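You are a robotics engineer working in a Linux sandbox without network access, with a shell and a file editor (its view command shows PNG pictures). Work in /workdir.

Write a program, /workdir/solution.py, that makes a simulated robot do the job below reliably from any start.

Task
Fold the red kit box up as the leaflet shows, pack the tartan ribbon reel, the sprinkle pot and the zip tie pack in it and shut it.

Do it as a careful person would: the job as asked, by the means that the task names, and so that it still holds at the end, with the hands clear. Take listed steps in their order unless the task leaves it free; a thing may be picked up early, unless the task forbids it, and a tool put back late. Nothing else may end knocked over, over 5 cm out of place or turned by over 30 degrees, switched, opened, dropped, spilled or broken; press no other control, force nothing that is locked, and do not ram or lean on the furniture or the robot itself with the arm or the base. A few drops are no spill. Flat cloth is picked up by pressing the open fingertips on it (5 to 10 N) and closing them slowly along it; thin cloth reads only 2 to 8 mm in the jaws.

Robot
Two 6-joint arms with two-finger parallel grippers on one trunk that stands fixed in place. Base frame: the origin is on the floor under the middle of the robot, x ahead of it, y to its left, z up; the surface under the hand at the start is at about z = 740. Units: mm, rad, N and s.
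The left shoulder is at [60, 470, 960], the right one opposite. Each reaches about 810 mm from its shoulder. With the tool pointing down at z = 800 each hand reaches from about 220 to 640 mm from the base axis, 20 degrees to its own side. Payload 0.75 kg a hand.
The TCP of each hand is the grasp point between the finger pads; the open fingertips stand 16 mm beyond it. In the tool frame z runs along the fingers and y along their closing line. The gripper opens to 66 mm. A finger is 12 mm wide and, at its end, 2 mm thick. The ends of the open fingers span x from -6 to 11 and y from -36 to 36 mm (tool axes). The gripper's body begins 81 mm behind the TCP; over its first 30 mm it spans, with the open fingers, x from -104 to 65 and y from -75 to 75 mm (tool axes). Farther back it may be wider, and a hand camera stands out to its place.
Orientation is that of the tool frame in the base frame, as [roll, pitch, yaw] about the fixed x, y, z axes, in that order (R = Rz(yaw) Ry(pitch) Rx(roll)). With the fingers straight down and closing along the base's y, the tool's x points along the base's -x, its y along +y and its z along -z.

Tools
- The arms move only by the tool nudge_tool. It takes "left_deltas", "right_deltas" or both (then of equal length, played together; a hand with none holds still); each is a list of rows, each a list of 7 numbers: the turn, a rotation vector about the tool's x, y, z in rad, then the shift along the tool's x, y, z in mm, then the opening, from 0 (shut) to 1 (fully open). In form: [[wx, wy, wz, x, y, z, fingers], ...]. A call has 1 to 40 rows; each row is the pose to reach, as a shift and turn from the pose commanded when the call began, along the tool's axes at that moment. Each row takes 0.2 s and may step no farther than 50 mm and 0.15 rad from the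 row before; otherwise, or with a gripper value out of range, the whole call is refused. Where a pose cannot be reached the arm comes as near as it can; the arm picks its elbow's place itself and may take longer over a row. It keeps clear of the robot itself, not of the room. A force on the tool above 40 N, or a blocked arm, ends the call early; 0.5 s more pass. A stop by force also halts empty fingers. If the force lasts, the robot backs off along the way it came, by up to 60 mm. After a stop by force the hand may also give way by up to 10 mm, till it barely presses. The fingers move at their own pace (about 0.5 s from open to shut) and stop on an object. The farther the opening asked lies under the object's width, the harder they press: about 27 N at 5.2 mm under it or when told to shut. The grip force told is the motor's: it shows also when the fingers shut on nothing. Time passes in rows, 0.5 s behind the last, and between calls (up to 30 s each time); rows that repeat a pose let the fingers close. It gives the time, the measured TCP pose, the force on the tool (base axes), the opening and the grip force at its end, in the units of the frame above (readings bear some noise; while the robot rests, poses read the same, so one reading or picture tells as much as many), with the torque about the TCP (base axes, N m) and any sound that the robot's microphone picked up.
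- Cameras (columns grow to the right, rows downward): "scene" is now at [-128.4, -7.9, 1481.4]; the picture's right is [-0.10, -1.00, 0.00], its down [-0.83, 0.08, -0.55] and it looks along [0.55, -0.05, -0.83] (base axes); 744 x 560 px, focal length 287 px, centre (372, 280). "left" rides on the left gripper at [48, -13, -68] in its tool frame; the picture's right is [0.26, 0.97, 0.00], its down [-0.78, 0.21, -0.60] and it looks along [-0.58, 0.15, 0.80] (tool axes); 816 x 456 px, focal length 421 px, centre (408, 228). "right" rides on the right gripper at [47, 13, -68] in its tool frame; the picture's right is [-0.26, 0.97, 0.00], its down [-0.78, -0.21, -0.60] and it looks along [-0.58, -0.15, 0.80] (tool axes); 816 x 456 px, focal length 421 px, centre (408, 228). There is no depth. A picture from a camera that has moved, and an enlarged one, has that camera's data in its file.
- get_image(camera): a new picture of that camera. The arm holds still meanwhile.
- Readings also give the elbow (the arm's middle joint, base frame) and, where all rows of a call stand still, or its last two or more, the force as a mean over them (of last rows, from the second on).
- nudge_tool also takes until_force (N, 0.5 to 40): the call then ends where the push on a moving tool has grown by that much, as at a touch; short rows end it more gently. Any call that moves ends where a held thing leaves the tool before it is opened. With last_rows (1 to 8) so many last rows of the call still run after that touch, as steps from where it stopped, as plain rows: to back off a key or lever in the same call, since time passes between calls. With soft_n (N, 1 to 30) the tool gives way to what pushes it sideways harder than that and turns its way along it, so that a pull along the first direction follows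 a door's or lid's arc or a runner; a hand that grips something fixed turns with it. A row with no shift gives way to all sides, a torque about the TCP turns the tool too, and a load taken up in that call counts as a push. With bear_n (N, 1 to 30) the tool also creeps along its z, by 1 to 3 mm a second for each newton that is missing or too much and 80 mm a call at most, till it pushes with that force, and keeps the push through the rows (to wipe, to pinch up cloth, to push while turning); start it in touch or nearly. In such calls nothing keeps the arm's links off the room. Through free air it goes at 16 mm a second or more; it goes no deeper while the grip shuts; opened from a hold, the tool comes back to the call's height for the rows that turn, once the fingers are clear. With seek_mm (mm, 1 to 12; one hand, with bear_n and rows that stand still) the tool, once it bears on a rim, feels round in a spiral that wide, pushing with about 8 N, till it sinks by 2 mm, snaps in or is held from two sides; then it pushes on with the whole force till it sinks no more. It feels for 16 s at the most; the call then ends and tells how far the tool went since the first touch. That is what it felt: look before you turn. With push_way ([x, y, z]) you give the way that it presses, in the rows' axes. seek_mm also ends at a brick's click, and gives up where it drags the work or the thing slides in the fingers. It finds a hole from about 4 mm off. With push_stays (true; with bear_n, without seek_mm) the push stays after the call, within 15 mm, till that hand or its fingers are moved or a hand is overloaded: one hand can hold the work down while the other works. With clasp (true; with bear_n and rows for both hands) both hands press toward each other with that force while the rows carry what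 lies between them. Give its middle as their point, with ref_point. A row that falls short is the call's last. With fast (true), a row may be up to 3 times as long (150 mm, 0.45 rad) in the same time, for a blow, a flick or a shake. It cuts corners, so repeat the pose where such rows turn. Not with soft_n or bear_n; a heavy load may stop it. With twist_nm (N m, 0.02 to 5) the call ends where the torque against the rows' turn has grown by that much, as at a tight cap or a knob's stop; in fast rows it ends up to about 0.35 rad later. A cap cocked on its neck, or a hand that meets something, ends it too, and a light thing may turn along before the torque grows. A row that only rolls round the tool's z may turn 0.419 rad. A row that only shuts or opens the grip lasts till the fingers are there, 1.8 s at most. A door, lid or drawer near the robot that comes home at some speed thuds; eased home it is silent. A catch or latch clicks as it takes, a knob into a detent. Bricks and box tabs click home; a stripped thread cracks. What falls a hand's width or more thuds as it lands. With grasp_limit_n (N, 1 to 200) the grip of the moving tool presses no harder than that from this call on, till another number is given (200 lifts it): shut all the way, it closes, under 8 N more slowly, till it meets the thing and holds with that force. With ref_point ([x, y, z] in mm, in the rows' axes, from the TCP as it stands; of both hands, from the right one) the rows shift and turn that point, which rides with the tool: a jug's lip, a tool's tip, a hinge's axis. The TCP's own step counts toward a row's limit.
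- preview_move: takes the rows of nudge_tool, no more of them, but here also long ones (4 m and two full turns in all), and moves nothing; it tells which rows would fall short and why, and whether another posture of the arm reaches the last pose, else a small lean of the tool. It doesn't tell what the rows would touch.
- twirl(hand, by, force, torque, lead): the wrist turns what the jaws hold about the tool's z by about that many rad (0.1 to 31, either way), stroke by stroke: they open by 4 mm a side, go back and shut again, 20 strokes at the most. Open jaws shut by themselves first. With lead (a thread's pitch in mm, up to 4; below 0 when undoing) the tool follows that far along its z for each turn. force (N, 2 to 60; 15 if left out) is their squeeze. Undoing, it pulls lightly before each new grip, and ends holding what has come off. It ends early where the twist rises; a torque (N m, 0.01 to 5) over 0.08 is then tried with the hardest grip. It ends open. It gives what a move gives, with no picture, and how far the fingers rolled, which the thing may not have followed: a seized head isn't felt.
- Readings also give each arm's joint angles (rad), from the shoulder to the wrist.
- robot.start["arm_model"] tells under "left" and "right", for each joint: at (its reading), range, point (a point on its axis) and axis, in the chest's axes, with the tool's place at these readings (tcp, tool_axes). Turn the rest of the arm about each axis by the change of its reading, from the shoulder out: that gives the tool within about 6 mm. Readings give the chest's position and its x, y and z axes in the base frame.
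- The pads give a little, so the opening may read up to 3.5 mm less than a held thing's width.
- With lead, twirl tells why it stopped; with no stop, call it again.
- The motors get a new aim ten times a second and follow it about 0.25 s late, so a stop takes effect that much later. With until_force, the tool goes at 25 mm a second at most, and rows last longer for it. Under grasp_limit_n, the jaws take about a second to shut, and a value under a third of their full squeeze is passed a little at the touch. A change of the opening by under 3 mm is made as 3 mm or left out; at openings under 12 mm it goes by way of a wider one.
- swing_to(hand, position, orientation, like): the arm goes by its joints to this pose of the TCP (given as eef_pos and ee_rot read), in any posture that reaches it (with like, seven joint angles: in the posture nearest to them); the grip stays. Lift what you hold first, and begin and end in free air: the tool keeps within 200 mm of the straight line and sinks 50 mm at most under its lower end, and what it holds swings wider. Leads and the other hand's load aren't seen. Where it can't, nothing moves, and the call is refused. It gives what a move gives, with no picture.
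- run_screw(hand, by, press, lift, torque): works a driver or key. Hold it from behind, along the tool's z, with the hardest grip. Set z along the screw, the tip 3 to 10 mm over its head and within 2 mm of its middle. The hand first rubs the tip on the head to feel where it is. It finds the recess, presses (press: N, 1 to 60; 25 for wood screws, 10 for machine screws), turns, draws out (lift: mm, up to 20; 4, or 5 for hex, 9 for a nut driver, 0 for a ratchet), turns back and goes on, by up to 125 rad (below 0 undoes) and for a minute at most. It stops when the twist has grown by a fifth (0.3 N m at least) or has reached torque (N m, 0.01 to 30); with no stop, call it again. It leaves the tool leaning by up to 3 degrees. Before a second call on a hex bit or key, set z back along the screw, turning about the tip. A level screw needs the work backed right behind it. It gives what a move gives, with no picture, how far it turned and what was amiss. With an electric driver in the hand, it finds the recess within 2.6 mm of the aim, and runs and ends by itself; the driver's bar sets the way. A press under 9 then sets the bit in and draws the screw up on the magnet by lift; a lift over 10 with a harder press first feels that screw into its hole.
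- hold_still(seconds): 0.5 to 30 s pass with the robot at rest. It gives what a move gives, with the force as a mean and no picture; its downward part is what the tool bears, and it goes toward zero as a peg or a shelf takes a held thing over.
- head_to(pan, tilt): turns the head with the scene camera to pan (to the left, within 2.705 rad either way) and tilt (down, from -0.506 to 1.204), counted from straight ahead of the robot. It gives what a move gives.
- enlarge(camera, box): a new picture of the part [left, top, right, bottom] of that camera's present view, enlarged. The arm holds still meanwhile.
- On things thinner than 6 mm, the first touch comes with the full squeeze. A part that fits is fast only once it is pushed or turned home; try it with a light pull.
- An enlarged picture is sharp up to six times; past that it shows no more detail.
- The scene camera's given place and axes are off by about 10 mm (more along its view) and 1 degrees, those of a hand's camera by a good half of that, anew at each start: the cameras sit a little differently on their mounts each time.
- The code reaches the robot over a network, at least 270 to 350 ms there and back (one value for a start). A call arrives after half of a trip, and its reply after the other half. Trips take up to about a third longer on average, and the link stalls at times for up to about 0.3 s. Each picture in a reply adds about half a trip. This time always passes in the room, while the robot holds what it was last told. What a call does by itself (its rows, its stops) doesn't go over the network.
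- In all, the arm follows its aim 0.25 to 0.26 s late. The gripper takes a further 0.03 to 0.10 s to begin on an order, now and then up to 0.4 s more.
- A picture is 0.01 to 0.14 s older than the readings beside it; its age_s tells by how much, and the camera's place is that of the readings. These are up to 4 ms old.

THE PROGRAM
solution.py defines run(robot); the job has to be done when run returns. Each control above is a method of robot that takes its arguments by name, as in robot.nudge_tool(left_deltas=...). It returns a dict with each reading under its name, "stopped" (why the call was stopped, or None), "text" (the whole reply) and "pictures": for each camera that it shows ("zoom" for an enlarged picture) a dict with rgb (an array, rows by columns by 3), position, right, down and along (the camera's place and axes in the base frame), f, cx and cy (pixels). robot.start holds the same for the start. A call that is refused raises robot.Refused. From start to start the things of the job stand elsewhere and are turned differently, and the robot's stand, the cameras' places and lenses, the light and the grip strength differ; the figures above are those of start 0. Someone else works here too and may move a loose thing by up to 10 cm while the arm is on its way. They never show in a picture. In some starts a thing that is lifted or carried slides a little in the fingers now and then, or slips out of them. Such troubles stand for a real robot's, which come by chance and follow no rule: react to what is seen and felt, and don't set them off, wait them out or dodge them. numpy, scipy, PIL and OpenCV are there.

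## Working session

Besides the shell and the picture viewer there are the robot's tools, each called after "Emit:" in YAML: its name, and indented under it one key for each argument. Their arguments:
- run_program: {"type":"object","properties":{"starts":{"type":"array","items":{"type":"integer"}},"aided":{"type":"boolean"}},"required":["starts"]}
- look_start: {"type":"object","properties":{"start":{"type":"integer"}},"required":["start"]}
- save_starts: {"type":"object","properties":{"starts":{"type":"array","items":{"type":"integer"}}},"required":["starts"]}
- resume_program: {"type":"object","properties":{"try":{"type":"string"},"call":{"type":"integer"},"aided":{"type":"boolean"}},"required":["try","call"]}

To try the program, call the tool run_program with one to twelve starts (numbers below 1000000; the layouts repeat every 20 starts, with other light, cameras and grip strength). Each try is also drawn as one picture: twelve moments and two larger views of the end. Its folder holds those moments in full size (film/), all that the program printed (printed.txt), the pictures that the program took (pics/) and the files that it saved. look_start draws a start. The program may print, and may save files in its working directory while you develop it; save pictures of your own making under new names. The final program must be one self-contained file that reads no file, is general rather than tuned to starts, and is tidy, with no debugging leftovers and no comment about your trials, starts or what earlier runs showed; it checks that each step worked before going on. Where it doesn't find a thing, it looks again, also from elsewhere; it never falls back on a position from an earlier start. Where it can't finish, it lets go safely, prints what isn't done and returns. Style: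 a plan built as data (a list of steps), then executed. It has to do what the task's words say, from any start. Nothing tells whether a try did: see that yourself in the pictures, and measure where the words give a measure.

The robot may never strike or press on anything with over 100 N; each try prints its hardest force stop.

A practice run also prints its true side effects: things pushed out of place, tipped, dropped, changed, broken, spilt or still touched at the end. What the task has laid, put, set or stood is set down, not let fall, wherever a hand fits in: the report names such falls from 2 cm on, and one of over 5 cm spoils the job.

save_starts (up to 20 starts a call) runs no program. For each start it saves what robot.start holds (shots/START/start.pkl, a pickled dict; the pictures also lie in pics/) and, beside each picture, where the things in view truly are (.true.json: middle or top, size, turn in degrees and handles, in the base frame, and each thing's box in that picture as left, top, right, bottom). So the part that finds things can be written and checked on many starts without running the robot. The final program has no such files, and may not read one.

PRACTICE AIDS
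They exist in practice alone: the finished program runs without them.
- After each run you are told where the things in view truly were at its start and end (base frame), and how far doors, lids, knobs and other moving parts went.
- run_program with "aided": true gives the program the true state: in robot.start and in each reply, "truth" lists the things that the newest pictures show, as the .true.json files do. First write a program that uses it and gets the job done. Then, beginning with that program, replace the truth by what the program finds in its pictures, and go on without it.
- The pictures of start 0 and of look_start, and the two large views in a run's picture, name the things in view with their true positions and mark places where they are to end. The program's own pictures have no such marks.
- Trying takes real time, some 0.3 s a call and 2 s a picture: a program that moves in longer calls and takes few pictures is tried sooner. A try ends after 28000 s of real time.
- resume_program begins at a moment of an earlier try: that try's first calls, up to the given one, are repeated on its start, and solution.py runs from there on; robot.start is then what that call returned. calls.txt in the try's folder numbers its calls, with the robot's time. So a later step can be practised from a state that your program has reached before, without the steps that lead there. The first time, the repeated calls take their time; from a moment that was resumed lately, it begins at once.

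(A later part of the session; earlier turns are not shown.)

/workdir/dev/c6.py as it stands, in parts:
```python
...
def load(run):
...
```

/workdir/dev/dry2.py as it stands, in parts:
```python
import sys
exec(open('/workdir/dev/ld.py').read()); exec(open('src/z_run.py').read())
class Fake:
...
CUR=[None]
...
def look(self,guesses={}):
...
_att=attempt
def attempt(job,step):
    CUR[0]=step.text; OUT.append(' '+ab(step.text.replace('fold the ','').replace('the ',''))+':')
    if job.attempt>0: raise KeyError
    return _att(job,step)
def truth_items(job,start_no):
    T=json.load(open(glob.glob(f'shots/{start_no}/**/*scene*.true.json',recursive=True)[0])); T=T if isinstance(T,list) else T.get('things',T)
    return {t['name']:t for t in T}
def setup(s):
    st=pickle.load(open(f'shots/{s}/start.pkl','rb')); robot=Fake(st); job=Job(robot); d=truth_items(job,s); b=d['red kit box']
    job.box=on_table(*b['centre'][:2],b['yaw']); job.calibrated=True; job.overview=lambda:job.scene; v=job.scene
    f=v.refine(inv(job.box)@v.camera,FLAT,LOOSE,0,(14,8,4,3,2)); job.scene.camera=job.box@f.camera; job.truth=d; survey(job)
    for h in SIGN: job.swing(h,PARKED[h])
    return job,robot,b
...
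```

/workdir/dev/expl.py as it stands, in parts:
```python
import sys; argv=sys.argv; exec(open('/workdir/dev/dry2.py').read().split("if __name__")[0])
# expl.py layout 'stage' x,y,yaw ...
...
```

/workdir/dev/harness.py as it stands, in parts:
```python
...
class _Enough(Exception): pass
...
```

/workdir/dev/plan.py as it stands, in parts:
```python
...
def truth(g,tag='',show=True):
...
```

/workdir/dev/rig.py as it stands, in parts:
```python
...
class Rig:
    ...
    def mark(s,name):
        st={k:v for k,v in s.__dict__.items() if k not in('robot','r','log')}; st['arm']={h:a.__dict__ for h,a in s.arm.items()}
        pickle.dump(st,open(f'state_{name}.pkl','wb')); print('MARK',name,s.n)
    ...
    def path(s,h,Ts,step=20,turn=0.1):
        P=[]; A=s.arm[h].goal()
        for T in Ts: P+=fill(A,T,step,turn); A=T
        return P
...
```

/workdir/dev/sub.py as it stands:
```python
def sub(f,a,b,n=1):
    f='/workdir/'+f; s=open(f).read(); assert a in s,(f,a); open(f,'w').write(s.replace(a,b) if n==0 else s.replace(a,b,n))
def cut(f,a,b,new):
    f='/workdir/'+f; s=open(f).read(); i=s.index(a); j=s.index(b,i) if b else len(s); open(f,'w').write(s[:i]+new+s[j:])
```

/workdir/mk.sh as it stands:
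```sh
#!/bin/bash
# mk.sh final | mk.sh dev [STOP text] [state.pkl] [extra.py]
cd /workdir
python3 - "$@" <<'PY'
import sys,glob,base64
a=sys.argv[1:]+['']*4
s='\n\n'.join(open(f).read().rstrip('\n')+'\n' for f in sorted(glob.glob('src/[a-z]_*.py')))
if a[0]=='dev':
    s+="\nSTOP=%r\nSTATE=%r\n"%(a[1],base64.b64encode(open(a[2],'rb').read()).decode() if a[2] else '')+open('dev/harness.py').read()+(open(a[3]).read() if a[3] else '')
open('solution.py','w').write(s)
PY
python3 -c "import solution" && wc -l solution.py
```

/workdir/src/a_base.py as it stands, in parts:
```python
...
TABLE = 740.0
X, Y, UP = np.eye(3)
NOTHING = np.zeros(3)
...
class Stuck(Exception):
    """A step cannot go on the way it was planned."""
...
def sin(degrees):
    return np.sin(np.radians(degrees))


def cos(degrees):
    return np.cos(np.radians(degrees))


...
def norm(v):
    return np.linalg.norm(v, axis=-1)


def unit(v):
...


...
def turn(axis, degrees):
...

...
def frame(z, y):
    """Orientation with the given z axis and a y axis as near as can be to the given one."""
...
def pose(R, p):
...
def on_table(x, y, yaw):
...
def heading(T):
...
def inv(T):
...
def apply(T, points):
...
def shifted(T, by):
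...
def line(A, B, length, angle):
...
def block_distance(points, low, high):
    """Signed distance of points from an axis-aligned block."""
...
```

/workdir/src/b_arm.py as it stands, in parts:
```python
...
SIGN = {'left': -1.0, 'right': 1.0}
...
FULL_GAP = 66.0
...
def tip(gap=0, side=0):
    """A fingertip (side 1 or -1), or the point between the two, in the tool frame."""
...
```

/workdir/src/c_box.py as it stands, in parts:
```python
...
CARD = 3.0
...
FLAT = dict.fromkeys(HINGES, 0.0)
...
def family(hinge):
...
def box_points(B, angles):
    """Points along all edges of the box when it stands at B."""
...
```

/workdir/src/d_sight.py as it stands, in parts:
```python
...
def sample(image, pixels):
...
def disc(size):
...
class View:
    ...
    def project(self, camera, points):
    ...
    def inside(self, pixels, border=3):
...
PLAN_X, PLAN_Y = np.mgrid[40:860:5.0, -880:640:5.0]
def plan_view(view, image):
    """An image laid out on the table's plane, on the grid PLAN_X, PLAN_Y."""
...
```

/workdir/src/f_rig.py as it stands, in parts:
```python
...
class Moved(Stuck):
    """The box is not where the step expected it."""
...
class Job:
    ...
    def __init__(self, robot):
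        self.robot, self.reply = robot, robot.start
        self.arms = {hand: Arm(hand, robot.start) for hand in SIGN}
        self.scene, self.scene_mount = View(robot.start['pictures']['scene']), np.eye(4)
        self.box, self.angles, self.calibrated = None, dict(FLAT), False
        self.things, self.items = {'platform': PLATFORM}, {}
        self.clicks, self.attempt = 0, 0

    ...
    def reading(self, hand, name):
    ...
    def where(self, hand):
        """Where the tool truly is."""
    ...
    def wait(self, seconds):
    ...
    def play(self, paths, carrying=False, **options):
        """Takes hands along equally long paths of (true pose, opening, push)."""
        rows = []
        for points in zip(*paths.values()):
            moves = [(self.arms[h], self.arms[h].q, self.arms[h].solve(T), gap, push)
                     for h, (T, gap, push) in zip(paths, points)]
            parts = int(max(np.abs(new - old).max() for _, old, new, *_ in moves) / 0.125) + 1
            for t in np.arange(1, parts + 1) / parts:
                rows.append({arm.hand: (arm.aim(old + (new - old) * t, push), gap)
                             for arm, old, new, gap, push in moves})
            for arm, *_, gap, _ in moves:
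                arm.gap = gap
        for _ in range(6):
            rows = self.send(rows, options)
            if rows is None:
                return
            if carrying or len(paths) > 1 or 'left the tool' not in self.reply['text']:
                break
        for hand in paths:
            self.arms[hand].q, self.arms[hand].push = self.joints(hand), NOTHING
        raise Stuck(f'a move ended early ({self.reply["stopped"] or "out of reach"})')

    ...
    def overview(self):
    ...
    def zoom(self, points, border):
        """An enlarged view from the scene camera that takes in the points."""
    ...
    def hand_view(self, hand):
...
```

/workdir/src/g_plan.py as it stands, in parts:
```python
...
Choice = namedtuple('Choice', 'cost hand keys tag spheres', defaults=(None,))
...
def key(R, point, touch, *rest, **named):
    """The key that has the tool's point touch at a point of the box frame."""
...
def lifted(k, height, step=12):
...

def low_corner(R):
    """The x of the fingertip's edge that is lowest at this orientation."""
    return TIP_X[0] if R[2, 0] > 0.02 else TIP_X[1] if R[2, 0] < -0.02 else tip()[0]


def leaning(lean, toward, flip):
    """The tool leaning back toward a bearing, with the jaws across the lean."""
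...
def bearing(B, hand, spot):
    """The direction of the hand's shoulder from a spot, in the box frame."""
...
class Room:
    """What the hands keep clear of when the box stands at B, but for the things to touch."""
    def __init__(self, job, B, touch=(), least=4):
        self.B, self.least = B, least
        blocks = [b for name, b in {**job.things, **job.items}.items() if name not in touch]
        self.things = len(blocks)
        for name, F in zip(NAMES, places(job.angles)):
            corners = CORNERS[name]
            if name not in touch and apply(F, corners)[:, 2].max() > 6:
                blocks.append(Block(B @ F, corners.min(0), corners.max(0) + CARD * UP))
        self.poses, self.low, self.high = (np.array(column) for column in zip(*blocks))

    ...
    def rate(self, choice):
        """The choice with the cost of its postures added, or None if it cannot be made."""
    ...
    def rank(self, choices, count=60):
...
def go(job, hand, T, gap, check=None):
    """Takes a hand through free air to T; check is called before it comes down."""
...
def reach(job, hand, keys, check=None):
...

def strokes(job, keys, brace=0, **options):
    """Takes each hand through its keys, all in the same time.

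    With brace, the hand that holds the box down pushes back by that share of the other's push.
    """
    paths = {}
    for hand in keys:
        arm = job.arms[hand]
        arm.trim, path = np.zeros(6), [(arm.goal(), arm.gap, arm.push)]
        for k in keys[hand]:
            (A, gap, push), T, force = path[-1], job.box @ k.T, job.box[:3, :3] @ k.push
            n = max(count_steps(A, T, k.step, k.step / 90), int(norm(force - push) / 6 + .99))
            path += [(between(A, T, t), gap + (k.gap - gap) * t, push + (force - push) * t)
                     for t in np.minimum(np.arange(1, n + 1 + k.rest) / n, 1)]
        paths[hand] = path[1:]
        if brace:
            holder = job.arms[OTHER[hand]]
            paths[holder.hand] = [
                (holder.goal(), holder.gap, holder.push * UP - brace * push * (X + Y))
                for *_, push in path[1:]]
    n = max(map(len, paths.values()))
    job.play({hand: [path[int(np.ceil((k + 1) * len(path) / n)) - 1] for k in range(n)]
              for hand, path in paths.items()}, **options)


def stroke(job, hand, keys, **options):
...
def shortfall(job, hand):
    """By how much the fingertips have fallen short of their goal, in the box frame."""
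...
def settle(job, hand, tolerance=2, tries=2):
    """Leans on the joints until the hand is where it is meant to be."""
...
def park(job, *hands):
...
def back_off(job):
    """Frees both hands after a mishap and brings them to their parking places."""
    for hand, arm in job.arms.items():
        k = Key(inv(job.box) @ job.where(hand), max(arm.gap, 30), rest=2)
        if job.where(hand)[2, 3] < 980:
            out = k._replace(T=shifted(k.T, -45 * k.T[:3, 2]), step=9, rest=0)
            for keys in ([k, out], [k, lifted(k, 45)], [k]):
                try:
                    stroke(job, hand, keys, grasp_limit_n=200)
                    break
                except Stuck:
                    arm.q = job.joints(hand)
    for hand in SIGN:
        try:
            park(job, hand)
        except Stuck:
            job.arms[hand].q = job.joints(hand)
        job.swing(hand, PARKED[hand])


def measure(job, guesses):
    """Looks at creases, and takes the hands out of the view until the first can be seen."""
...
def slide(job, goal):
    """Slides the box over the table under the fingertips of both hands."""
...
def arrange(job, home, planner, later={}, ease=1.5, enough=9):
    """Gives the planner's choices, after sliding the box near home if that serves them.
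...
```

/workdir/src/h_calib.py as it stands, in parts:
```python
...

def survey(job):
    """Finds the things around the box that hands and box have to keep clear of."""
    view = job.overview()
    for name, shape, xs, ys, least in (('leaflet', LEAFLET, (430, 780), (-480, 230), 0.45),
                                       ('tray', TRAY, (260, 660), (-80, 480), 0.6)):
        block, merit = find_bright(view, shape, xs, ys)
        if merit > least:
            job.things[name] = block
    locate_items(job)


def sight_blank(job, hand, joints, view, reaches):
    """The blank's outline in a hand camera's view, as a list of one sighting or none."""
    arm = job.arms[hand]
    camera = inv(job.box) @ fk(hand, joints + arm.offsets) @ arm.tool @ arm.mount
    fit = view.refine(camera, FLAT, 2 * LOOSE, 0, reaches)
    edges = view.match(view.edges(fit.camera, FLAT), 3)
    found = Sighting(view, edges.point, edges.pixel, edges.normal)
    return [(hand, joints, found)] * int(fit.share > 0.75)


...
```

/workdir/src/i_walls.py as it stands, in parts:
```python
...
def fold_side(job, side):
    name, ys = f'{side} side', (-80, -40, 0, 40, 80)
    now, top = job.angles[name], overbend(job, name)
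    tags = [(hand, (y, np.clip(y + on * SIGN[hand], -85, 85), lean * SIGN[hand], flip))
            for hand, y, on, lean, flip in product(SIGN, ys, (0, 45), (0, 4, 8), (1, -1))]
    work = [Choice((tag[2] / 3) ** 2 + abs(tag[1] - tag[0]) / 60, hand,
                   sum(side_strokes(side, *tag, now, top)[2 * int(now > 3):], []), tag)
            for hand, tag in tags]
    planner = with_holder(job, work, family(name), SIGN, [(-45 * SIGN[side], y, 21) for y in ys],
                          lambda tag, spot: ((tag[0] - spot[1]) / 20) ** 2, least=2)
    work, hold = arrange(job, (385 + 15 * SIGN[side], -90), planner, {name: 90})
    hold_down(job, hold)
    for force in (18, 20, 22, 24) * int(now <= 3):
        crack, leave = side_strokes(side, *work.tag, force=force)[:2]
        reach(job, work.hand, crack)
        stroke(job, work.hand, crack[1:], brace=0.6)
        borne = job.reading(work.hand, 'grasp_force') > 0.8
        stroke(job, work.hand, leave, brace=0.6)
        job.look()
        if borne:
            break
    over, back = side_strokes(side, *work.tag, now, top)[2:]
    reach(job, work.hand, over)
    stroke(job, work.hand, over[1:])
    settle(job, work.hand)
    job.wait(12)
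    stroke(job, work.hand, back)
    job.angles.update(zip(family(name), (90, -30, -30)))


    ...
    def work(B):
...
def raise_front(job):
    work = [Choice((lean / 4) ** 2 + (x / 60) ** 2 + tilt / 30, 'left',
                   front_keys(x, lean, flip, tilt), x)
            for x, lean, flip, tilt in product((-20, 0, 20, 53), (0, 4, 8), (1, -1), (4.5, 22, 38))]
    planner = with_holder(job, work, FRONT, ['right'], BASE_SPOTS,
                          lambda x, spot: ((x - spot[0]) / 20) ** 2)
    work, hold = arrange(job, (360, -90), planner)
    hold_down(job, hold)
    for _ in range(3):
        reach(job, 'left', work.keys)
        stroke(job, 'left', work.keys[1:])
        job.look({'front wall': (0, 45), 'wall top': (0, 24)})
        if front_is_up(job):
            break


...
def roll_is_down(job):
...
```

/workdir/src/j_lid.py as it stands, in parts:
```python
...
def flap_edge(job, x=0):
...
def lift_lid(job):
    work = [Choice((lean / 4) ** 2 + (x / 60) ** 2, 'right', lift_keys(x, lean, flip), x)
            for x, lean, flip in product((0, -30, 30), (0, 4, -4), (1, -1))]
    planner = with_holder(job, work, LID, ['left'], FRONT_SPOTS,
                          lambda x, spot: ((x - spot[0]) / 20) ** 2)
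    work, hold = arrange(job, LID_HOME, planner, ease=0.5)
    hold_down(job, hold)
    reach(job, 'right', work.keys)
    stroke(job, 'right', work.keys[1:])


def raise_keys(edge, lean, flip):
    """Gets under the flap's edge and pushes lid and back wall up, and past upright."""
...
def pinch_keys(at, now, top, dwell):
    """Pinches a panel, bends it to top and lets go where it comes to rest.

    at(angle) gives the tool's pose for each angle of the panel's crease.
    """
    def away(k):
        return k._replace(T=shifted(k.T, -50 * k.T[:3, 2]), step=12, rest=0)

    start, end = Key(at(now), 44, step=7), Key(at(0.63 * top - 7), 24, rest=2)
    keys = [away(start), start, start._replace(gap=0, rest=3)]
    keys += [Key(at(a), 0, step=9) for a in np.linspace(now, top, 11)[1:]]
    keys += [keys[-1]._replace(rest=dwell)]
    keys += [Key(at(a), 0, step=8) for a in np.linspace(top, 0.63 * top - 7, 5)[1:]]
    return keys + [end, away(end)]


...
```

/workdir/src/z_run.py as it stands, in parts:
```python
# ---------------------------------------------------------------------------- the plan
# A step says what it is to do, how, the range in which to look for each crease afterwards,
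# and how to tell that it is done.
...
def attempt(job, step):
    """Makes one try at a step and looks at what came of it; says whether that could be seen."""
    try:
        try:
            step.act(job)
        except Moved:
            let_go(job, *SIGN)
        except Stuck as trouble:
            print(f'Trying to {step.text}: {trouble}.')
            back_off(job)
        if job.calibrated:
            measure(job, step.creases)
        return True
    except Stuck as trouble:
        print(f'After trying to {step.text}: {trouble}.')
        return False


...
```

View /tmp/m.png

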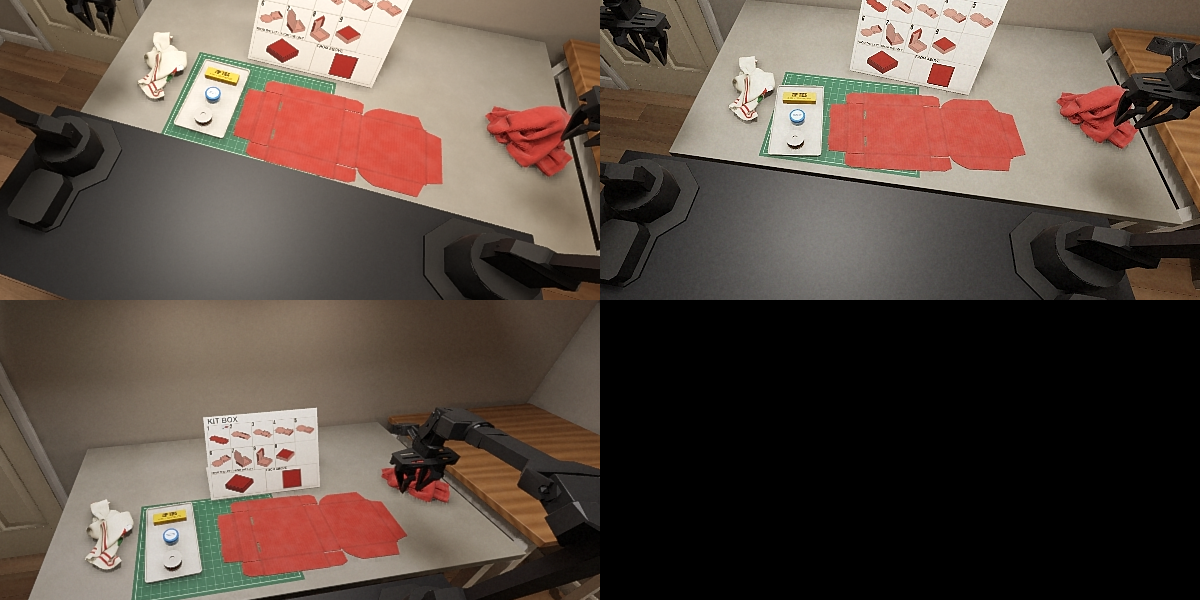

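```bash
cd /workdir && cat > src/e_table.py <<'E'
# ---------------------------------------------------------------------------- seeing the table
# A mark is an outline on a thing inside of which a tint is stronger than outside. Where
# the outline faces the camera it lies lower by its drop.

Block = namedtuple('Block', 'pose low high')
Mark = namedtuple('Mark', 'tint rim out drop', defaults=(0,))
Shape = namedtuple('Shape', 'block marks')
TINTS = {'light': lambda r, g, b: np.log(np.minimum(np.minimum(r, g), b) + 10) / 0.12,
         'dark': lambda r, g, b: -np.log(np.maximum(np.maximum(r, g), b) + 10) / 0.5,
         'yellow': lambda r, g, b: np.maximum(np.minimum(r, g) - b, 0) / (r + g + b + 30) / 0.1,
         'blue': lambda r, g, b: np.maximum(b - np.maximum(r, 0.8 * g), 0) / (r + g + b + 30) / 0.08}


def circle(radius, z, facing=1):
    angles = np.arange(0, 360, 12)
    out = np.c_[cos(angles), sin(angles), 0 * angles]
    return radius * out + z * UP, facing * out


def oblong(tint, placed, low, high, drop=0):
    """A block whose top face shows as a rectangle of this tint."""
    t = np.linspace(0.08, 0.92, 10)
    rim = np.r_[np.c_[t, 0 * t], np.c_[t, 0 * t + 1], np.c_[0 * t, t], np.c_[0 * t + 1, t]]
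    rim = low + np.c_[rim, np.ones(len(rim))] * np.subtract(high, low)
    out = np.repeat([-Y, Y, -X, X], len(t), 0)
    return Shape(Block(placed, low, high), [Mark(tint, rim, out, drop)])


def cylinder(radius, height, *marks):
    return Shape(Block(SUPPORTED, (-radius, -radius, 0), (radius, radius, height)), marks)


SUPPORTED = pose(np.eye(3), 3.5 * UP)
PLATFORM = Block(np.eye(4), (-400, -700, 765), (176, 700, 833))
LEAFLET = oblong('light', pose(turn(Y, 27 - 90), NOTHING), (0, -210, -70), (297, 210, 0))
TRAY = oblong('light', np.eye(4), (-140, -80, 0), (140, 80, 12))
ITEMS = {
    'tartan ribbon reel': cylinder(28, 25, Mark('dark', *circle(6, 25)),
                                   Mark('light', *circle(28, 25), 2)),
    'sprinkle pot': cylinder(25, 26, Mark('blue', *circle(25, 26), 7),
                             Mark('blue', *circle(19, 26, -1))),
    'zip tie pack': oblong('yellow', SUPPORTED, (-55, -18, 0), (55, 18, 20), 20)}


def spot_shape(view, shape, spans, widths):
    """Where, among the spans of x, y and yaw, a shape fits a view best: its block and a merit."""
    tints = {mark.tint: TINTS[mark.tint](*cv2.split(view.rgb)) for mark in shape.marks}
    for width in widths:
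        x, y = (grid.ravel() for grid in np.meshgrid(*spans[:2]))
        sight, found = view.camera[:3, 3] - (x.mean(), y.mean(), TABLE), []
        for yaw in spans[2]:
            T, merit = on_table(0, 0, yaw) @ shape.block.pose, 0
            for tint, rim, out, drop in shape.marks:
                rim = rim - np.outer(out @ T[:3, :3].T @ sight > rim @ T[:3, :3].T @ unit(sight * (X + Y)) * 0, drop * UP)
                points = apply(T, [rim - width * out, rim + width * out])
                inner, outer = view.project(view.camera, points[:, None] + np.c_[x, y, 0 * x][:, None])
                step = np.clip(sample(tints[tint], inner) - sample(tints[tint], outer), -0.4, 1)
                covered = (sample(view.hidden, outer) > 0) & (shape.block.pose is not SUPPORTED)
                merit += (step * np.where(covered, 0.3, view.inside(inner))).mean(1)
            found.append((merit.max() / len(shape.marks), x[merit.argmax()], y[merit.argmax()], yaw))
        merit, *best = max(found)
        spans = [middle + np.arange(-4, 5) * np.ptp(span[:2]) / 3 if len(span) > 1 else span
                 for middle, span in zip(best, spans)]
    return shape.block._replace(pose=on_table(*best) @ shape.block.pose), merit
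E
python3 - <<'E'
import sys; sys.path.insert(0,'dev')
from sub import *
cut('src/e_table.py',"def spot_shape",None,'''def spot_shape(view, shape, spans, widths):
    """Where, among the spans of x, y and yaw, a shape fits a view best: its block and a merit."""
    tints = {mark.tint: TINTS[mark.tint](*cv2.split(view.rgb)) for mark in shape.marks}
    for width in widths:
        places = np.array(list(product(*spans[:2], [0])))
        found = []
        for yaw in spans[2]:
            T, merit = on_table(0, 0, yaw) @ shape.block.pose, 0
            eye = apply(inv(T), view.camera[:3, 3] - places.mean(0))
            for tint, rim, out, drop in shape.marks:
                rim = rim - np.outer(((eye - rim) * out).sum(1) > 0, drop * UP)
                points = apply(T, [rim - width * out, rim + width * out])
                inner, outer = view.project(view.camera, points[:, None] + places[:, None])
                step = np.clip(sample(tints[tint], inner) - sample(tints[tint], outer), -0.4, 1)
                weight = np.where(sample(view.hidden, outer) > 0, 0.3, 1) * view.inside(inner)
                merit += (step * weight).mean(1) / len(shape.marks)
            found.append((merit.max(), *places[merit.argmax(), :2], yaw))
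        merit, *best = max(found)
        spans = [middle + np.arange(-4, 5) * np.ptp(span[:2]) / 3 if len(span) > 1 else span
                 for middle, span in zip(best, spans)]
    return shape.block._replace(pose=on_table(*best) @ shape.block.pose), merit


def red_heaps(view, B):
    """Blocks for the large red things that lie beside the flat blank."""
    blank = np.zeros(PLAN_X.shape, np.uint8)
    cells = (box_points(B, FLAT)[:, 1::-1] - (PLAN_Y[0, 0], PLAN_X[0, 0])) / 5
    cv2.fillConvexPoly(blank, cv2.convexHull(np.int32(cells)), 1)
    red = np.uint8((plan_view(view, view.card) > 0.3) & (cv2.dilate(blank, disc(9)) == 0))
    count, labels = cv2.connectedComponents(cv2.morphologyEx(red, cv2.MORPH_CLOSE, disc(7)))
    heaps = [np.c_[PLAN_X[labels == k], PLAN_Y[labels == k]] for k in range(1, count)]
    return [Block(np.eye(4), (*heap.min(0), TABLE), (*heap.max(0), TABLE + 60))
            for heap in heaps if len(heap) > 300]
''')
cut('src/h_calib.py',"def survey(job):","def sight_blank",'''def survey(job):
    """Finds the things around the box that hands and box have to keep clear of."""
    view = job.overview()
    job.things = {'platform': PLATFORM, **dict(enumerate(red_heaps(view, job.box)))}
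    for name, shape, xs, ys, least in (('leaflet', LEAFLET, (430, 780), (-480, 230), 0.45),
                                       ('tray', TRAY, (260, 660), (-80, 480), 0.6)):
        spans = np.arange(*xs, 7.0), np.arange(*ys, 7.0), np.arange(-30, 31, 3.0)
        block, merit = spot_shape(view, shape, spans, (6, 3, 3))
        if merit > least:
            job.things[name] = block
    spot_items(job, ITEMS, job.things['tray'].pose[:2, 3] if 'tray' in job.things else (420, 200))


''')
sub('src/f_rig.py',"self.things, self.items = {'platform': PLATFORM}, {}","self.things, self.items, self.packed = {'platform': PLATFORM}, {}, {}")
sub('src/f_rig.py',"if carrying or len(paths) > 1 or 'left the tool'","if carrying or 'left the tool'")
sub('src/g_plan.py',"""        self.things = len(blocks)
""","""        self.things = len(blocks)
        blocks += [block._replace(pose=B @ block.pose) for block in job.packed.values()]
""")
sub('src/g_plan.py','''def strokes(job, keys, brace=0, **options):
    """Takes each hand through its keys, all in the same time.

    With brace, the hand that holds the box down pushes back by that share of the other's push.
    """''','''def strokes(job, keys, braced=False, **options):
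    """Takes each hand through its keys, all in the same time.

    In a braced stroke of one hand, the other, which holds the box down, pushes against it.
    """''')
sub('src/g_plan.py',"if brace:","if braced:")
sub('src/g_plan.py',"- brace * push *","- 0.6 * push *")
sub('src/i_walls.py',"brace=0.6","braced=True",0)
sub('src/i_walls.py',"stroke(job, work.hand, over[1:])","stroke(job, work.hand, over[1:], braced=True)")
sub('src/i_walls.py',"stroke(job, work.hand, back)","stroke(job, work.hand, back, braced=True)")
sub('src/i_walls.py',"""        stroke(job, 'left', work.keys[1:])
        job.look""","""        stroke(job, 'left', work.keys[1:], braced=True)
        job.look""")
sub('src/j_lid.py',"""    stroke(job, 'right', work.keys[1:])


def raise_keys""","""    stroke(job, 'right', work.keys[1:], braced=True)


def raise_keys""")
sub('src/j_lid.py','''    def away(k):
        return k._replace(T=shifted(k.T, -50 * k.T[:3, 2]), step=12, rest=0)

''','')
sub('src/j_lid.py',"away(start)","drawn_back(start, 50)")
sub('src/j_lid.py',"away(end)","drawn_back(end, 50)")
sub('src/g_plan.py',"def low_corner(R):",'''def drawn_back(k, length, step=12):
    return k._replace(T=shifted(k.T, -length * k.T[:3, 2]), push=NOTHING, step=step, rest=0)


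def low_corner(R):''')
sub('src/g_plan.py',"""            out = k._replace(T=shifted(k.T, -45 * k.T[:3, 2]), step=9, rest=0)
            for keys in ([k, out], [k, lifted(k, 45)], [k]):""","""            for keys in ([k, drawn_back(k, 45, 9)], [k, lifted(k, 45)], [k]):""")
E
cat > src/k_items.py <<'E'
# ---------------------------------------------------------------------------- packing
# job.items has the loose items in the base frame, job.packed those in the box in its frame.

SLOTS = {'tartan ribbon reel': (26, -28), 'sprinkle pot': (26, 42), 'zip tie pack': (-46, 8)}
INSIDE = Block(np.eye(4), (-86, -76, -10), (86, 97, 50))
SQUEEZE, CARRY_HEIGHT = 9, 72


def is_round(name):
    return ITEMS[name].block.high[0] == ITEMS[name].block.high[1]


def footprint(name, T):
    return apply(T, circle(ITEMS[name].block.high[0], 0)[0] if is_round(name)
                 else ITEMS[name].marks[0].rim)


def overhang(name, T):
    """How far an item at T in the box frame stands out of the room that the shut lid leaves."""
    return block_distance(footprint(name, T), INSIDE.low, INSIDE.high).max()


def note_item(job, name, block):
    job.items.pop(name, None)
    job.packed.pop(name, None)
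    within = block._replace(pose=inv(job.box) @ block.pose)
    if roll_is_down(job) and overhang(name, within.pose) < 2:
        job.packed[name] = within
    else:
        job.items[name] = block


def spot_items(job, names, near, view=None, span=150):
    """Looks for items around a place, by default with the scene camera; gives those found."""
    corners = np.array(list(product(*np.add.outer(near, (-span, span)), [TABLE])))
    view, found = view or job.zoom(corners, 8), []
    for name in names:
        spans = [*np.add.outer(near, np.arange(-span, span, 3.5)),
                 [0] if is_round(name) else np.arange(0, 180, 8)]
        block, merit = spot_shape(view, ITEMS[name], spans, (3, 2, 1.5))
        if merit > 0.55:
            note_item(job, name, block)
            found.append(name)
    return found


def find_item(job, name):
    """Finds an item where it last was, or else anywhere on the table, also from a hand."""
    park(job, *SIGN)
    measure(job, {})
    places = [job.items[name].pose[:2, 3]] if name in job.items else []
    places += [job.box[:2, 3], *product((330, 580), (330, 80, -170, -420))]
    if any(spot_items(job, [name], near) for near in places):
        return
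    for x, y in places:
        hand = 'left' if y > -100 else 'right'
        R = leaning(25, bearing(np.eye(4), hand, (x, y)), 1)
        try:
            go(job, hand, pose(R, (x, y, TABLE) - 170 * R[:, 2]), FULL_GAP)
        except Stuck:
            continue
        found = spot_items(job, [name], (x, y), job.hand_view(hand))
        park(job, hand)
        if found:
            return
    raise Stuck(f'the {name} is not to be seen')


def grasp_key(name, T, lean, flip):
    """The open hand around an item at T, leaning back along the item's x."""
    R, width = leaning(lean, 0, flip), 2 * ITEMS[name].block.high[1]
    k = key(R, (0, 0, 14), tip() - 9 * UP, min(width + 16, FULL_GAP), step=5)
    return k._replace(T=T @ k.T)


def free_slots(job, name):
    """Places in the box where the item has room, the ones nearest its own slot first."""
    slots = [pose(turn(UP, -90), (*np.add(SLOTS[name], shift), CARD)) for shift in
             sorted(product(range(-96, 97, 8), repeat=2), key=lambda shift: np.hypot(*shift))]
    return [T for T in slots if overhang(name, T) < 0 and all(
        block_distance(apply(inv(block.pose), footprint(name, T)), block.low, block.high).min() > 5
        for block in job.packed.values())]


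def pack_planner(job, name):
    """A planner for picking an item up and setting it down in the box, level all the way."""
    slots = free_slots(job, name)
    slots = slots[:5] + slots[5::max(1, len(slots) // 8)]

    def turned(B, T, swings):
        if not is_round(name):
            return [T, T @ pose(turn(UP, 180), NOTHING)]
        return [pose(turn(UP, bearing(B, 'left', T[:2, 3]) + s), T[:3, 3]) for s in swings]

    def planner(B):
        room, best = Room(job, B, [name], 3), (np.inf, None, None)
        for lean, flip in product((0, 14, 26, 36), (1, -1)):
            picks = room.rank([
                Choice((lean / 25) ** 2, 'left', [drawn_back(k, 55), k], None)
                for T in turned(B, inv(B) @ job.items[name].pose, (0, -30, 30, -60, 60))
                for k in [grasp_key(name, T, lean, flip)]], 3)
            drops = room.rank([
                Choice(norm(slot[:2, 3] - SLOTS[name]) / 15, 'left', [lifted(k, CARRY_HEIGHT), k], slot)
                for slot in slots * bool(picks) for T in turned(B, slot, (0, -25, 25))
                for k in [grasp_key(name, T, lean, flip)]], 3)
            for pick, drop in product(picks, drops):
                way = line(lifted(pick.keys[1], CARRY_HEIGHT).T, drop.keys[0].T, 30, 0.2)
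                keys = [pick.keys[1]._replace(T=T) for T in way]
                carry = room.rate(Choice(pick.cost + drop.cost, 'left', keys, None))
                if carry and carry.cost < best[0]:
                    best = (carry.cost, pick, drop)
        return best
    return planner


def aim_at_item(job, name, k):
    """Corrects a grasp key by what the hand's camera sees from above the item."""
    job.wait(0.6)
    old = job.items[name].pose
    spans = [*np.add.outer(old[:2, 3], np.arange(-18, 19, 2.0)),
             heading(old) + (np.zeros(1) if is_round(name) else np.arange(-12, 13, 3.0))]
    block, merit = spot_shape(job.hand_view('left'), ITEMS[name], spans, (2.5, 1.5, 1))
    if merit < 0.4 or norm(block.pose[:2, 3] - old[:2, 3]) > 15:
        raise Moved(f'the {name} has moved')
    job.items[name] = block
    return k._replace(T=inv(job.box) @ block.pose @ inv(old) @ job.box @ k.T)


def check_grip(job, name):
    if abs(job.reading('left', 'opening') + 2 - 2 * ITEMS[name].block.high[1]) > 6:
        raise Stuck('it is not in the fingers')


def pack(job, name):
    if name not in job.items:
        return
    pick, drop = arrange(job, (375, -70), pack_planner(job, name), ease=6)
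    park(job, 'right')
    reach(job, 'left', [pick.keys[0]._replace(gap=FULL_GAP)])
    grasp = aim_at_item(job, name, pick.keys[1])
    stroke(job, 'left', [drawn_back(grasp, 32, 8), grasp])
    if shortfall(job, 'left')[2] < -7:
        raise Stuck('a finger has come down on it')
    settle(job, 'left')
    grasp, above, down = (k._replace(gap=0) for k in (grasp, *drop.keys))
    stroke(job, 'left', [grasp._replace(rest=8)], grasp_limit_n=SQUEEZE)
    check_grip(job, name)
    stroke(job, 'left', [lifted(grasp, CARRY_HEIGHT, 8), above], carrying=True)
    check_grip(job, name)
    job.items[name] = job.items[name]._replace(pose=job.box @ drop.tag)
    job.look()
    stroke(job, 'left', [lifted(down, 10, 8), down._replace(push=-3 * UP, step=3, rest=2)],
           carrying=True)
    stroke(job, 'left', [drop.keys[1]._replace(rest=3), drop.keys[0]], grasp_limit_n=200)
E
python3 - <<'E'
import sys; sys.path.insert(0,'/workdir/dev')
from sub import *
cut('src/z_run.py',"# A step says","def attempt",'''# A step says what it is to do, how, how to look at what came of it, and when it is done.

Step = namedtuple('Step', 'text act look done')
TRIES = 5


def creases(guesses):
    return partial(measure, guesses=guesses)


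def folding(name, act, low, high, least, others={}):
    return Step(f'fold the {name}', act, creases({name: (low, high), **others}),
                lambda job: job.angles[name] >= least)


def packing(name):
    return Step(f'pack the {name}', partial(pack, name=name), partial(find_item, name=name),
                lambda job: name in job.packed)


def make_plan(job):
    """The steps in the leaflet's order; first comes the side for which the blank lies better."""
    sides = ('right', 'left') if job.box[0, 3] > 385 else ('left', 'right')
    front = creases({'front wall': (0, 96), 'wall top': (0, 96), 'inner wall': (0, 112)})
    return [
        *(folding(f'{side} side', partial(fold_side, side=side), 0, 112, 88,
                  dict.fromkeys(family(f'{side} side')[1:], (-70, 10))) for side in sides),
        *(folding(f'{side} {end} ear', partial(fold_ear, side=side, end=end), -60, 110, 78,
                  {f'{side} side': (70, 104)}) for side in sides[::-1] for end in ('back', 'front')),
        Step('raise the front wall', raise_front,
             creases({'front wall': (0, 45), 'wall top': (0, 24)}), front_is_up),
        Step('roll the inner wall down', tuck_front, front, roll_is_down),
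        Step('click the tabs home', click_front, front,
             lambda job: job.clicks > 1 and roll_is_down(job)),
        Step('lift the lid off the table', lift_lid, creases({'lid': (0, 12), 'back wall': (0, 12)}),
             lambda job: flap_edge(job)[2] > 8),
        Step('raise the back wall', raise_back, creases({'back wall': (0, 50), 'lid': (0, 40)}),
             lambda job: job.angles['back wall'] + job.angles['lid'] > 35),
        *(folding(f'{side} wing', partial(fold_wing, side=side), 0, 110, 87.5,
                  {'lid': (5, 35), 'flap': (-25, 10)}) for side in ('right', 'left')),
        folding('flap', fold_flap, -25, 85, 40, {'lid': (5, 35)}),
        *map(packing, ITEMS),
        Step('shut the lid', shut_lid, creases({'lid': (20, 98), 'back wall': (25, 95)}),
             lambda job: job.angles['lid'] > 85 and job.angles['back wall'] > 84)]


PREPARATION = [Step('find the blank', calibrate, lambda job: None, lambda job: job.calibrated)]


''')
sub('src/z_run.py',"""        if job.calibrated:
            measure(job, step.creases)
""","""        step.look(job)
""")
sub('dev/dry2.py',"job.truth=d; survey(job)","job.truth=d; CUR.append(d); survey(job)")
sub('dev/dry2.py',"def truth_items(",'''def spot_items(job,names,near,view=None,span=0):
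    for n in names:
        t=job.truth[n]
        note_item(job,n,job.items[n] if n in job.items else ITEMS[n].block._replace(pose=on_table(*t['centre'][:2],0 if is_round(n) else t['yaw'])@SUPPORTED))
    return list(names)
def aim_at_item(job,name,k): return k
def check_grip(job,name): pass
def truth_items(''')
E
(python3 dev/dry2.py 0 1 2 3 4 5 6 7 8 9 > /tmp/d0.txt 2>&1 &) ; python3 dev/dry2.py 10 11 12 13 14 15 16 17 18 19 > /tmp/d1.txt 2>&1; sleep 20; cat /tmp/d0.txt /tmp/d1.txt
```

```text
Trying to pack the tartan ribbon reel: the hands find no postures for it.
0 321,-69,160  ls:->370,-90,180r3 rs:->400,-114,180r5 rbe:r2 rfe:l1 lbe:r3 lfe:->370,-90,180l7 rfw:l1 riwd:l4 cth:l1 llot:r2 rbw:r3 rw:r2 lw:r2 f:r2 ptrr: | t 590 calls 139 looks 47 cpu 24 FAIL
Trying to roll the inner wall down: the hands find no place from which to slide the box.
1 410,-230,165  rs:->400,-174,180r3 ls:->370,-186,180r4 lbe:->385,-174,190r4 lfe:l6 rbe:r3 rfe:->370,-174,180l5 rfw:->360,-186,180l3 riwd:->345,-102,180 | t 359 calls 92 looks 34 cpu 15 FAIL
Trying to pack the tartan ribbon reel: the hands find no postures for it.
2 318,-115,197  ls:->370,-90,180r3 rs:->400,-174,180r5[10s] rbe:r3 rfe:->370,-90,180l1 lbe:r3 lfe:l7 rfw:l1 riwd:l4 cth:l1 llot:r2 rbw:r3 rw:r2 lw:r2 f:r2 ptrr: | t 586 calls 139 looks 47 cpu 31 FAIL
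Trying to pack the tartan ribbon reel: the hands find no postures for it.
3 358,-177,163  ls:->370,-162,180r3 rs:->400,-174,180r5 rbe:r3 rfe:->370,-162,180l2 lbe:->400,-162,180r5 lfe:->340,-174,180l7 rfw:l2 riwd:->360,-90,180l4 cth:l0 llot:r1 rbw:r3 rw:r1 lw:r2 f:r1 ptrr: | t 627 calls 156 looks 53 cpu 28 FAIL
Trying to pack the tartan ribbon reel: the hands find no postures for it.
4 290,-155,166  ls:->340,-150,180r3 rs:->400,-138,180r5[7s] rbe:r2 rfe:l2 lbe:->385,-138,180r4 lfe:->340,-150,180l7 rfw:l2 riwd:->360,-90,180l4 cth:l0 llot:r1 rbw:r3 rw:r1 lw:r2 f:r1 ptrr: | t 632 calls 151 looks 51 cpu 31 FAIL
Trying to pack the tartan ribbon reel: the hands find no postures for it.
5 429,-118,186  rs:->400,-126,180r3 ls:->355,-126,180r5 lbe:->370,-126,180r4 lfe:->340,-126,180l5 rbe:r7 rfe:->370,-126,180l2 rfw:l3 riwd:->360,-90,180l3 cth:l0 llot:r1 rbw:r3 rw:r1 lw:r2 f:r1 ptrr: | t 623 calls 154 looks 53 cpu 27 FAIL
Trying to pack the tartan ribbon reel: the hands find no postures for it.
6 360,-143,159  ls:->370,-150,180r3 rs:->400,-162,180r5 rbe:r3 rfe:l4 lbe:r5 lfe:->340,-150,180l7 rfw:l2 riwd:->360,-90,180l3 cth:l0 llot:r1 rbw:r3 rw:r1 lw:r2 f:r1 ptrr: | t 597 calls 144 looks 49 cpu 26 FAIL
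Trying to pack the tartan ribbon reel: the hands find no postures for it.
7 400,-136,180  rs:r4 ls:->355,-90,180r5 lbe:r3 lfe:l5 rbe:r4 rfe:->370,-90,180l2 rfw:l1 riwd:l4 cth:l1 llot:r2 rbw:r3 rw:r2 lw:r2 f:r2 ptrr: | t 572 calls 130 looks 44 cpu 22 FAIL
Trying to roll the inner wall down: the hands find no place from which to slide the box.
8 327,-245,183  ls:->370,-234,180r3 rs:->385,-222,190r11[6s] rbe:r4 rfe:->370,-234,180l9 lbe:->400,-234,180r7 lfe:->370,-234,170r5[7s] rfw:->375,-234,180l9 riwd:->345,-138,170 | t 340 calls 97 looks 36 cpu 22 FAIL
Trying to pack the tartan ribbon reel: the hands find no postures for it.
9 407,-102,212  rs:->400,-114,180r3 ls:->355,-114,180r5 lbe:r4 lfe:l5 rbe:r5 rfe:->370,-114,180l2 rfw:l2 riwd:->360,-90,180l3 cth:l0 llot:r1 rbw:r3 rw:r1 lw:r2 f:r1 ptrr: | t 602 calls 144 looks 49 cpu 26 FAIL
Trying to pack the tartan ribbon reel: the hands find no postures for it.
10 380,-127,177  ls:r4 rs:->400,-114,180r5 rbe:r2 rfe:l1 lbe:r3 lfe:->370,-90,180l7 rfw:l1 riwd:l4 cth:l1 llot:r2 rbw:r3 rw:r2 lw:r2 f:r2 ptrr: | t 573 calls 133 looks 45 cpu 23 FAIL
Trying to pack the tartan ribbon reel: the hands find no postures for it.
11 304,-124,161  ls:->370,-138,180r3 rs:->400,-150,180r4 rbe:r3 rfe:l3 lbe:r4 lfe:->340,-126,180l6 rfw:l3 riwd:->360,-90,180l3 cth:l0 llot:r1 rbw:r3 rw:r1 lw:r2 f:r1 ptrr: | t 611 calls 144 looks 49 cpu 25 FAIL
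Trying to roll the inner wall down: the hands find no place from which to slide the box.
12 331,-275,170  ls:->370,-222,180r3 rs:->385,-210,180r9[6s] rbe:r4 rfe:l5 lbe:->400,-222,180r7 lfe:->370,-222,170r6[8s] rfw:->360,-222,180l5 riwd:->330,-126,180 | t 345 calls 92 looks 34 cpu 22 FAIL
Trying to pack the tartan ribbon reel: the hands find no postures for it.
13 331,-87,160  ls:->370,-90,180r3 rs:->400,-114,180r5 rbe:r2 rfe:l1 lbe:r3 lfe:->370,-90,180l7 rfw:l4 riwd:l4 cth:l1 llot:r2 rbw:r3 rw:r2 lw:r2 f:r2 ptrr: | t 596 calls 139 looks 47 cpu 25 FAIL
Trying to pack the tartan ribbon reel: the hands find no postures for it.
14 374,-83,180  ls:r4 rs:->400,-114,180r5 rbe:r2 rfe:l1 lbe:r3 lfe:->370,-90,180l7 rfw:l2 riwd:l4 cth:l1 llot:r2 rbw:r3 rw:r2 lw:r2 f:r2 ptrr: | t 580 calls 133 looks 45 cpu 24 FAIL
Trying to pack the tartan ribbon reel: the hands find no postures for it.
15 375,-118,195  ls:->370,-114,180r3 rs:->400,-126,180r5 rbe:r2 rfe:l1 lbe:r4 lfe:->355,-114,180l6 rfw:l3 riwd:->360,-90,180l3 cth:l0 llot:r1 rbw:r3 rw:r1 lw:r2 f:r1 ptrr: | t 623 calls 147 looks 49 cpu 23 FAIL
Trying to pack the tartan ribbon reel: the hands find no postures for it.
16 358,-45,155  ls:->370,-90,180r3 rs:->400,-114,180r5 rbe:r2 rfe:l1 lbe:r3 lfe:->370,-90,180l7 rfw:l1 riwd:l4 cth:l1 llot:r2 rbw:r3 rw:r2 lw:r2 f:r2 ptrr: | t 588 calls 139 looks 47 cpu 24 FAIL
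Trying to pack the tartan ribbon reel: the hands find no postures for it.
17 292,-130,151  ls:->355,-138,180r3 rs:->385,-126,190r7[7s] rbe:r2 rfe:->370,-126,180l1 lbe:r4 lfe:->355,-114,180l6 rfw:->360,-126,180l3 riwd:->360,-90,180l3 cth:l0 llot:r1 rbw:r3 rw:r1 lw:r2 f:r1 ptrr: | t 640 calls 156 looks 53 cpu 31 FAIL
Trying to pack the tartan ribbon reel: the hands find no postures for it.
18 416,-93,151  rs:->400,-90,180r2 ls:->355,-90,180r5 lbe:r3 lfe:l5 rbe:r4 rfe:->370,-90,180l2 rfw:l1 riwd:l4 cth:l1 llot:r2 rbw:r3 rw:r2 lw:r2 f:r2 ptrr: | t 592 calls 137 looks 47 cpu 23 FAIL
Trying to roll the inner wall down: the hands find no place from which to slide the box.
19 439,-287,179  rs:->370,-234,190r12[7s] ls:->355,-234,190r7[7s] lbe:r5 lfe:->355,-234,170r5[7s] rbe:->370,-234,180r6 rfe:l10 rfw:->360,-234,180l6 riwd:->330,-138,170 | t 368 calls 94 looks 34 cpu 28 FAIL
```

```bash
cd /workdir && python3 - <<'E'
import sys; sys.path.insert(0,'/workdir/dev')
from sub import *
sub('src/k_items.py',"Room(job, B, [name], 3)","Room(job, B, (name, 'tray'), 3)")
E
cat > /tmp/x1.py <<'E'
def EXTRA(job):
    slide(job,on_table(400,-126,180)); raise _Enough()
E
./mk.sh dev "back ear" runs/065_start5/state_162.pkl /tmp/x1.py; python3 - <<'E'
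import pickle
for n in (162,):
    f=f'/workdir/runs/065_start5/state_{n}.pkl'; st=pickle.load(open(f,'rb')); st['packed']={}; pickle.dump(st,open(f,'wb'))
E
./mk.sh dev "back ear" runs/065_start5/state_162.pkl /tmp/x1.py
```

```text
2164 solution.py
2164 solution.py
```

Emit:
resume_program:
  try: "065_start5"
  call: 162
  aided: true

```text
start 5: the program ran to its end; ended at 468 s after 13 calls; force stops 0; side effects: none; picture: runs/068_start5/film.png
truly, at the start (base frame, mm): red kit box middle [429.0, -118.0, 741.0], turned -174.0 degrees; tartan ribbon reel middle [328.0, 184.0, 756.0], turned -83.0 degrees; red kit box inside top [429.0, -119.0, 743.0], turned -174.0 degrees; sprinkle pot middle [412.0, 195.0, 757.0], turned -83.0 degrees; zip tie pack middle [497.0, 206.0, 754.0], turned -83.0 degrees; trims tray middle [417.0, 196.0, 746.0], turned -83.0 degrees; red kit box inner wall middle [409.0, 66.0, 741.0], turned to 0.0 degrees (shut 90.0, open 0.0); red kit box right side middle [307.0, -131.0, 741.0], turned to 0.0 degrees (shut 90.0, open 0.0); red kit box right front ear middle [294.0, -4.0, 741.0], turned to -0.0 degrees (shut 90.0, open 0.0); red kit box wall top middle [412.0, 37.0, 741.0], turned to -0.0 degrees (shut 90.0, open 0.0); towel middle [530.0, 384.0, 761.0], its own corners [[664.0, 398.0, 742.0], [591.0, 445.0, 741.0], [395.0, 319.0, 763.0], [520.0, 398.0, 783.0]], 21% lying open; red kit box front wall middle [415.0, 9.0, 741.0], turned to -0.0 degrees (shut 90.0, open 0.0); red kit box right back ear middle [321.0, -257.0, 741.0], turned to 0.0 degrees (shut 90.0, open 0.0); red kit box left front ear middle [536.0, 22.0, 741.0], turned to -0.0 degrees (shut 90.0, open 0.0); red kit box back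 wall middle [442.0, -244.0, 741.0], turned to -0.0 degrees (shut 90.0, open 0.0); red kit box left side middle [550.0, -105.0, 741.0], turned to 0.0 degrees (shut 90.0, open 0.0)
truly, at the end (base frame, mm): red kit box middle [416.0, -118.0, 742.0], turned 177.0 degrees; tartan ribbon reel middle [328.0, 184.0, 756.0], turned -83.0 degrees; red kit box inside top [416.0, -120.0, 743.0], turned 177.0 degrees; sprinkle pot middle [412.0, 195.0, 757.0], turned -83.0 degrees; zip tie pack middle [497.0, 206.0, 754.0], turned -83.0 degrees; red kit box lid middle [401.0, -367.0, 741.0], turned to 0.0 degrees (shut 90.0, open 0.0); red kit box left lid wing middle [513.0, -377.0, 742.0], turned to 0.1 degrees (shut 90.0, open 0.0); red kit box right front ear middle [302.0, 17.0, 742.0], turned to 0.0 degrees (shut 90.0, open 0.0); red kit box back wall middle [409.0, -245.0, 742.0], turned to -0.0 degrees (shut 90.0, open 0.0); red kit box left back ear middle [530.0, -251.0, 742.0], turned to 0.0 degrees (shut 90.0, open 0.0); red kit box lid flap middle [395.0, -484.0, 742.0], turned to 0.0 degrees (shut 90.0, open 0.0); red kit box wall top middle [425.0, 38.0, 742.0], turned to 0.1 degrees (shut 90.0, open 0.0); red kit box inner wall middle [427.0, 66.0, 742.0], turned to -0.0 degrees (shut 90.0, open 0.0); red kit box right lid wing middle [289.0, -364.0, 742.0], turned to 0.0 degrees (shut 90.0, open 0.0); red kit box front wall middle [423.0, 9.0, 742.0], turned to -0.0 degrees (shut 90.0, open 0.0); red kit box right side middle [294.0, -111.0, 742.0], turned to 0.8 degrees (shut 90.0, open 0.0)
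truly, parts that move: red kit box inner wall turns from 90 (shut) to 0 (open) degrees: 0 at the start, 0 to 0 on the way, -0 at the end; red kit box right side turns from 90 (shut) to 0 (open) degrees: 0 at the start, 0 to 0.8 on the way, 0.8 at the end; red kit box right front ear turns from 90 (shut) to 0 (open) degrees: -0 at the start, -0 to -0 on the way, 0 at the end; red kit box wall top turns from 90 (shut) to 0 (open) degrees: -0 at the start, -0 to 0.1 on the way, 0.1 at the end; red kit box front wall turns from 90 (shut) to 0 (open) degrees: -0 at the start, -0 to -0 on the way, -0 at the end; red kit box right back ear turns from 90 (shut) to 0 (open) degrees: 0 at the start, 0 to 0 on the way, -0 at the end; red kit box left front ear turns from 90 (shut) to 0 (open) degrees: -0 at the start, -0 to -0 on the way, 0 at the end; red kit box back wall turns from 90 (shut) to 0 (open) degrees: -0 at the start, -0.1 to -0 on the way, -0 at the end
```

```bash
cd /workdir && cat runs/068_start5/detail.txt
```

```text
  slide 162 439 -123 178.9 -> 400 -126 180.0
163 nudg t443 | l7 at -21 -75 30 short 0 2 1 push 0 0 0 F -14 10 -5 gap 60 grip 0.0
164 nudg t451 | l38 at 57 -176 24 short -1 1 -1 push 0 0 0 F -3 2 3 gap 0 grip 24.5
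165 nudg t456 | r18 at -59 232 56 short -0 0 -1 push 0 0 0 F -12 -5 -4 gap 0 grip 24.0
  look 166 437 -124 179.2 err 0.5 -4.9 -0.9 
167 nudg t458 | r2 at -61 231 23 short 0 -0 -1 push 0 0 0 F -2 -2 4 gap 0 grip 23.7
168 nudg t460 | l6 at 63 -183 -11 short -8 8 15 push 0 0 -11 F 2 -2 2 gap 0 grip 24.8 | r6 at -60 233 3 short 0 -0 0 push 0 0 -11 F -2 -2 16 gap 0 grip 24.8
169 nudg t461 | l4 at 104 -178 -11 short -7 8 14 push 0 0 -11 F -10 9 -4 gap 0 grip 24.3 | r4 at -24 236 4 short -0 -0 -0 push 0 0 -11 F -11 -3 2 gap 0 grip 23.9
  look 170 418 -124 176.0 err 0.6 -4.6 -0.9 
171 nudg t463 | l3 at 123 -163 -11 short -5 8 14 push 0 0 -11 F -5 6 -5 gap 0 grip 24.5 | r3 at -53 231 4 short -1 0 -0 push 0 0 -11 F -5 -2 0 gap 0 grip 24.6
  look 172 417 -123 175.9 err 0.8 -4.6 -0.8 
173 nudg t466 | l3 at 148 -151 -10 short -4 10 14 push 0 0 -11 F -9 10 -4 gap 0 grip 24.9 | r3 at -55 232 4 short -2 0 -0 push 0 0 -11 F -10 -4 3 gap 0 grip 24.7
  look 174 417 -123 175.9 err 0.7 -4.7 -0.8 
175 nudg t468 | l6 at 148 -152 28 short 1 1 1 push 0 0 0 F 0 -3 -6 gap 0 grip 24.8 | r6 at -54 231 29 short -1 0 -1 push 0 0 0 F 0 -0 -7 gap 0 grip 24.3
END 175 t 468 cpu 2
```

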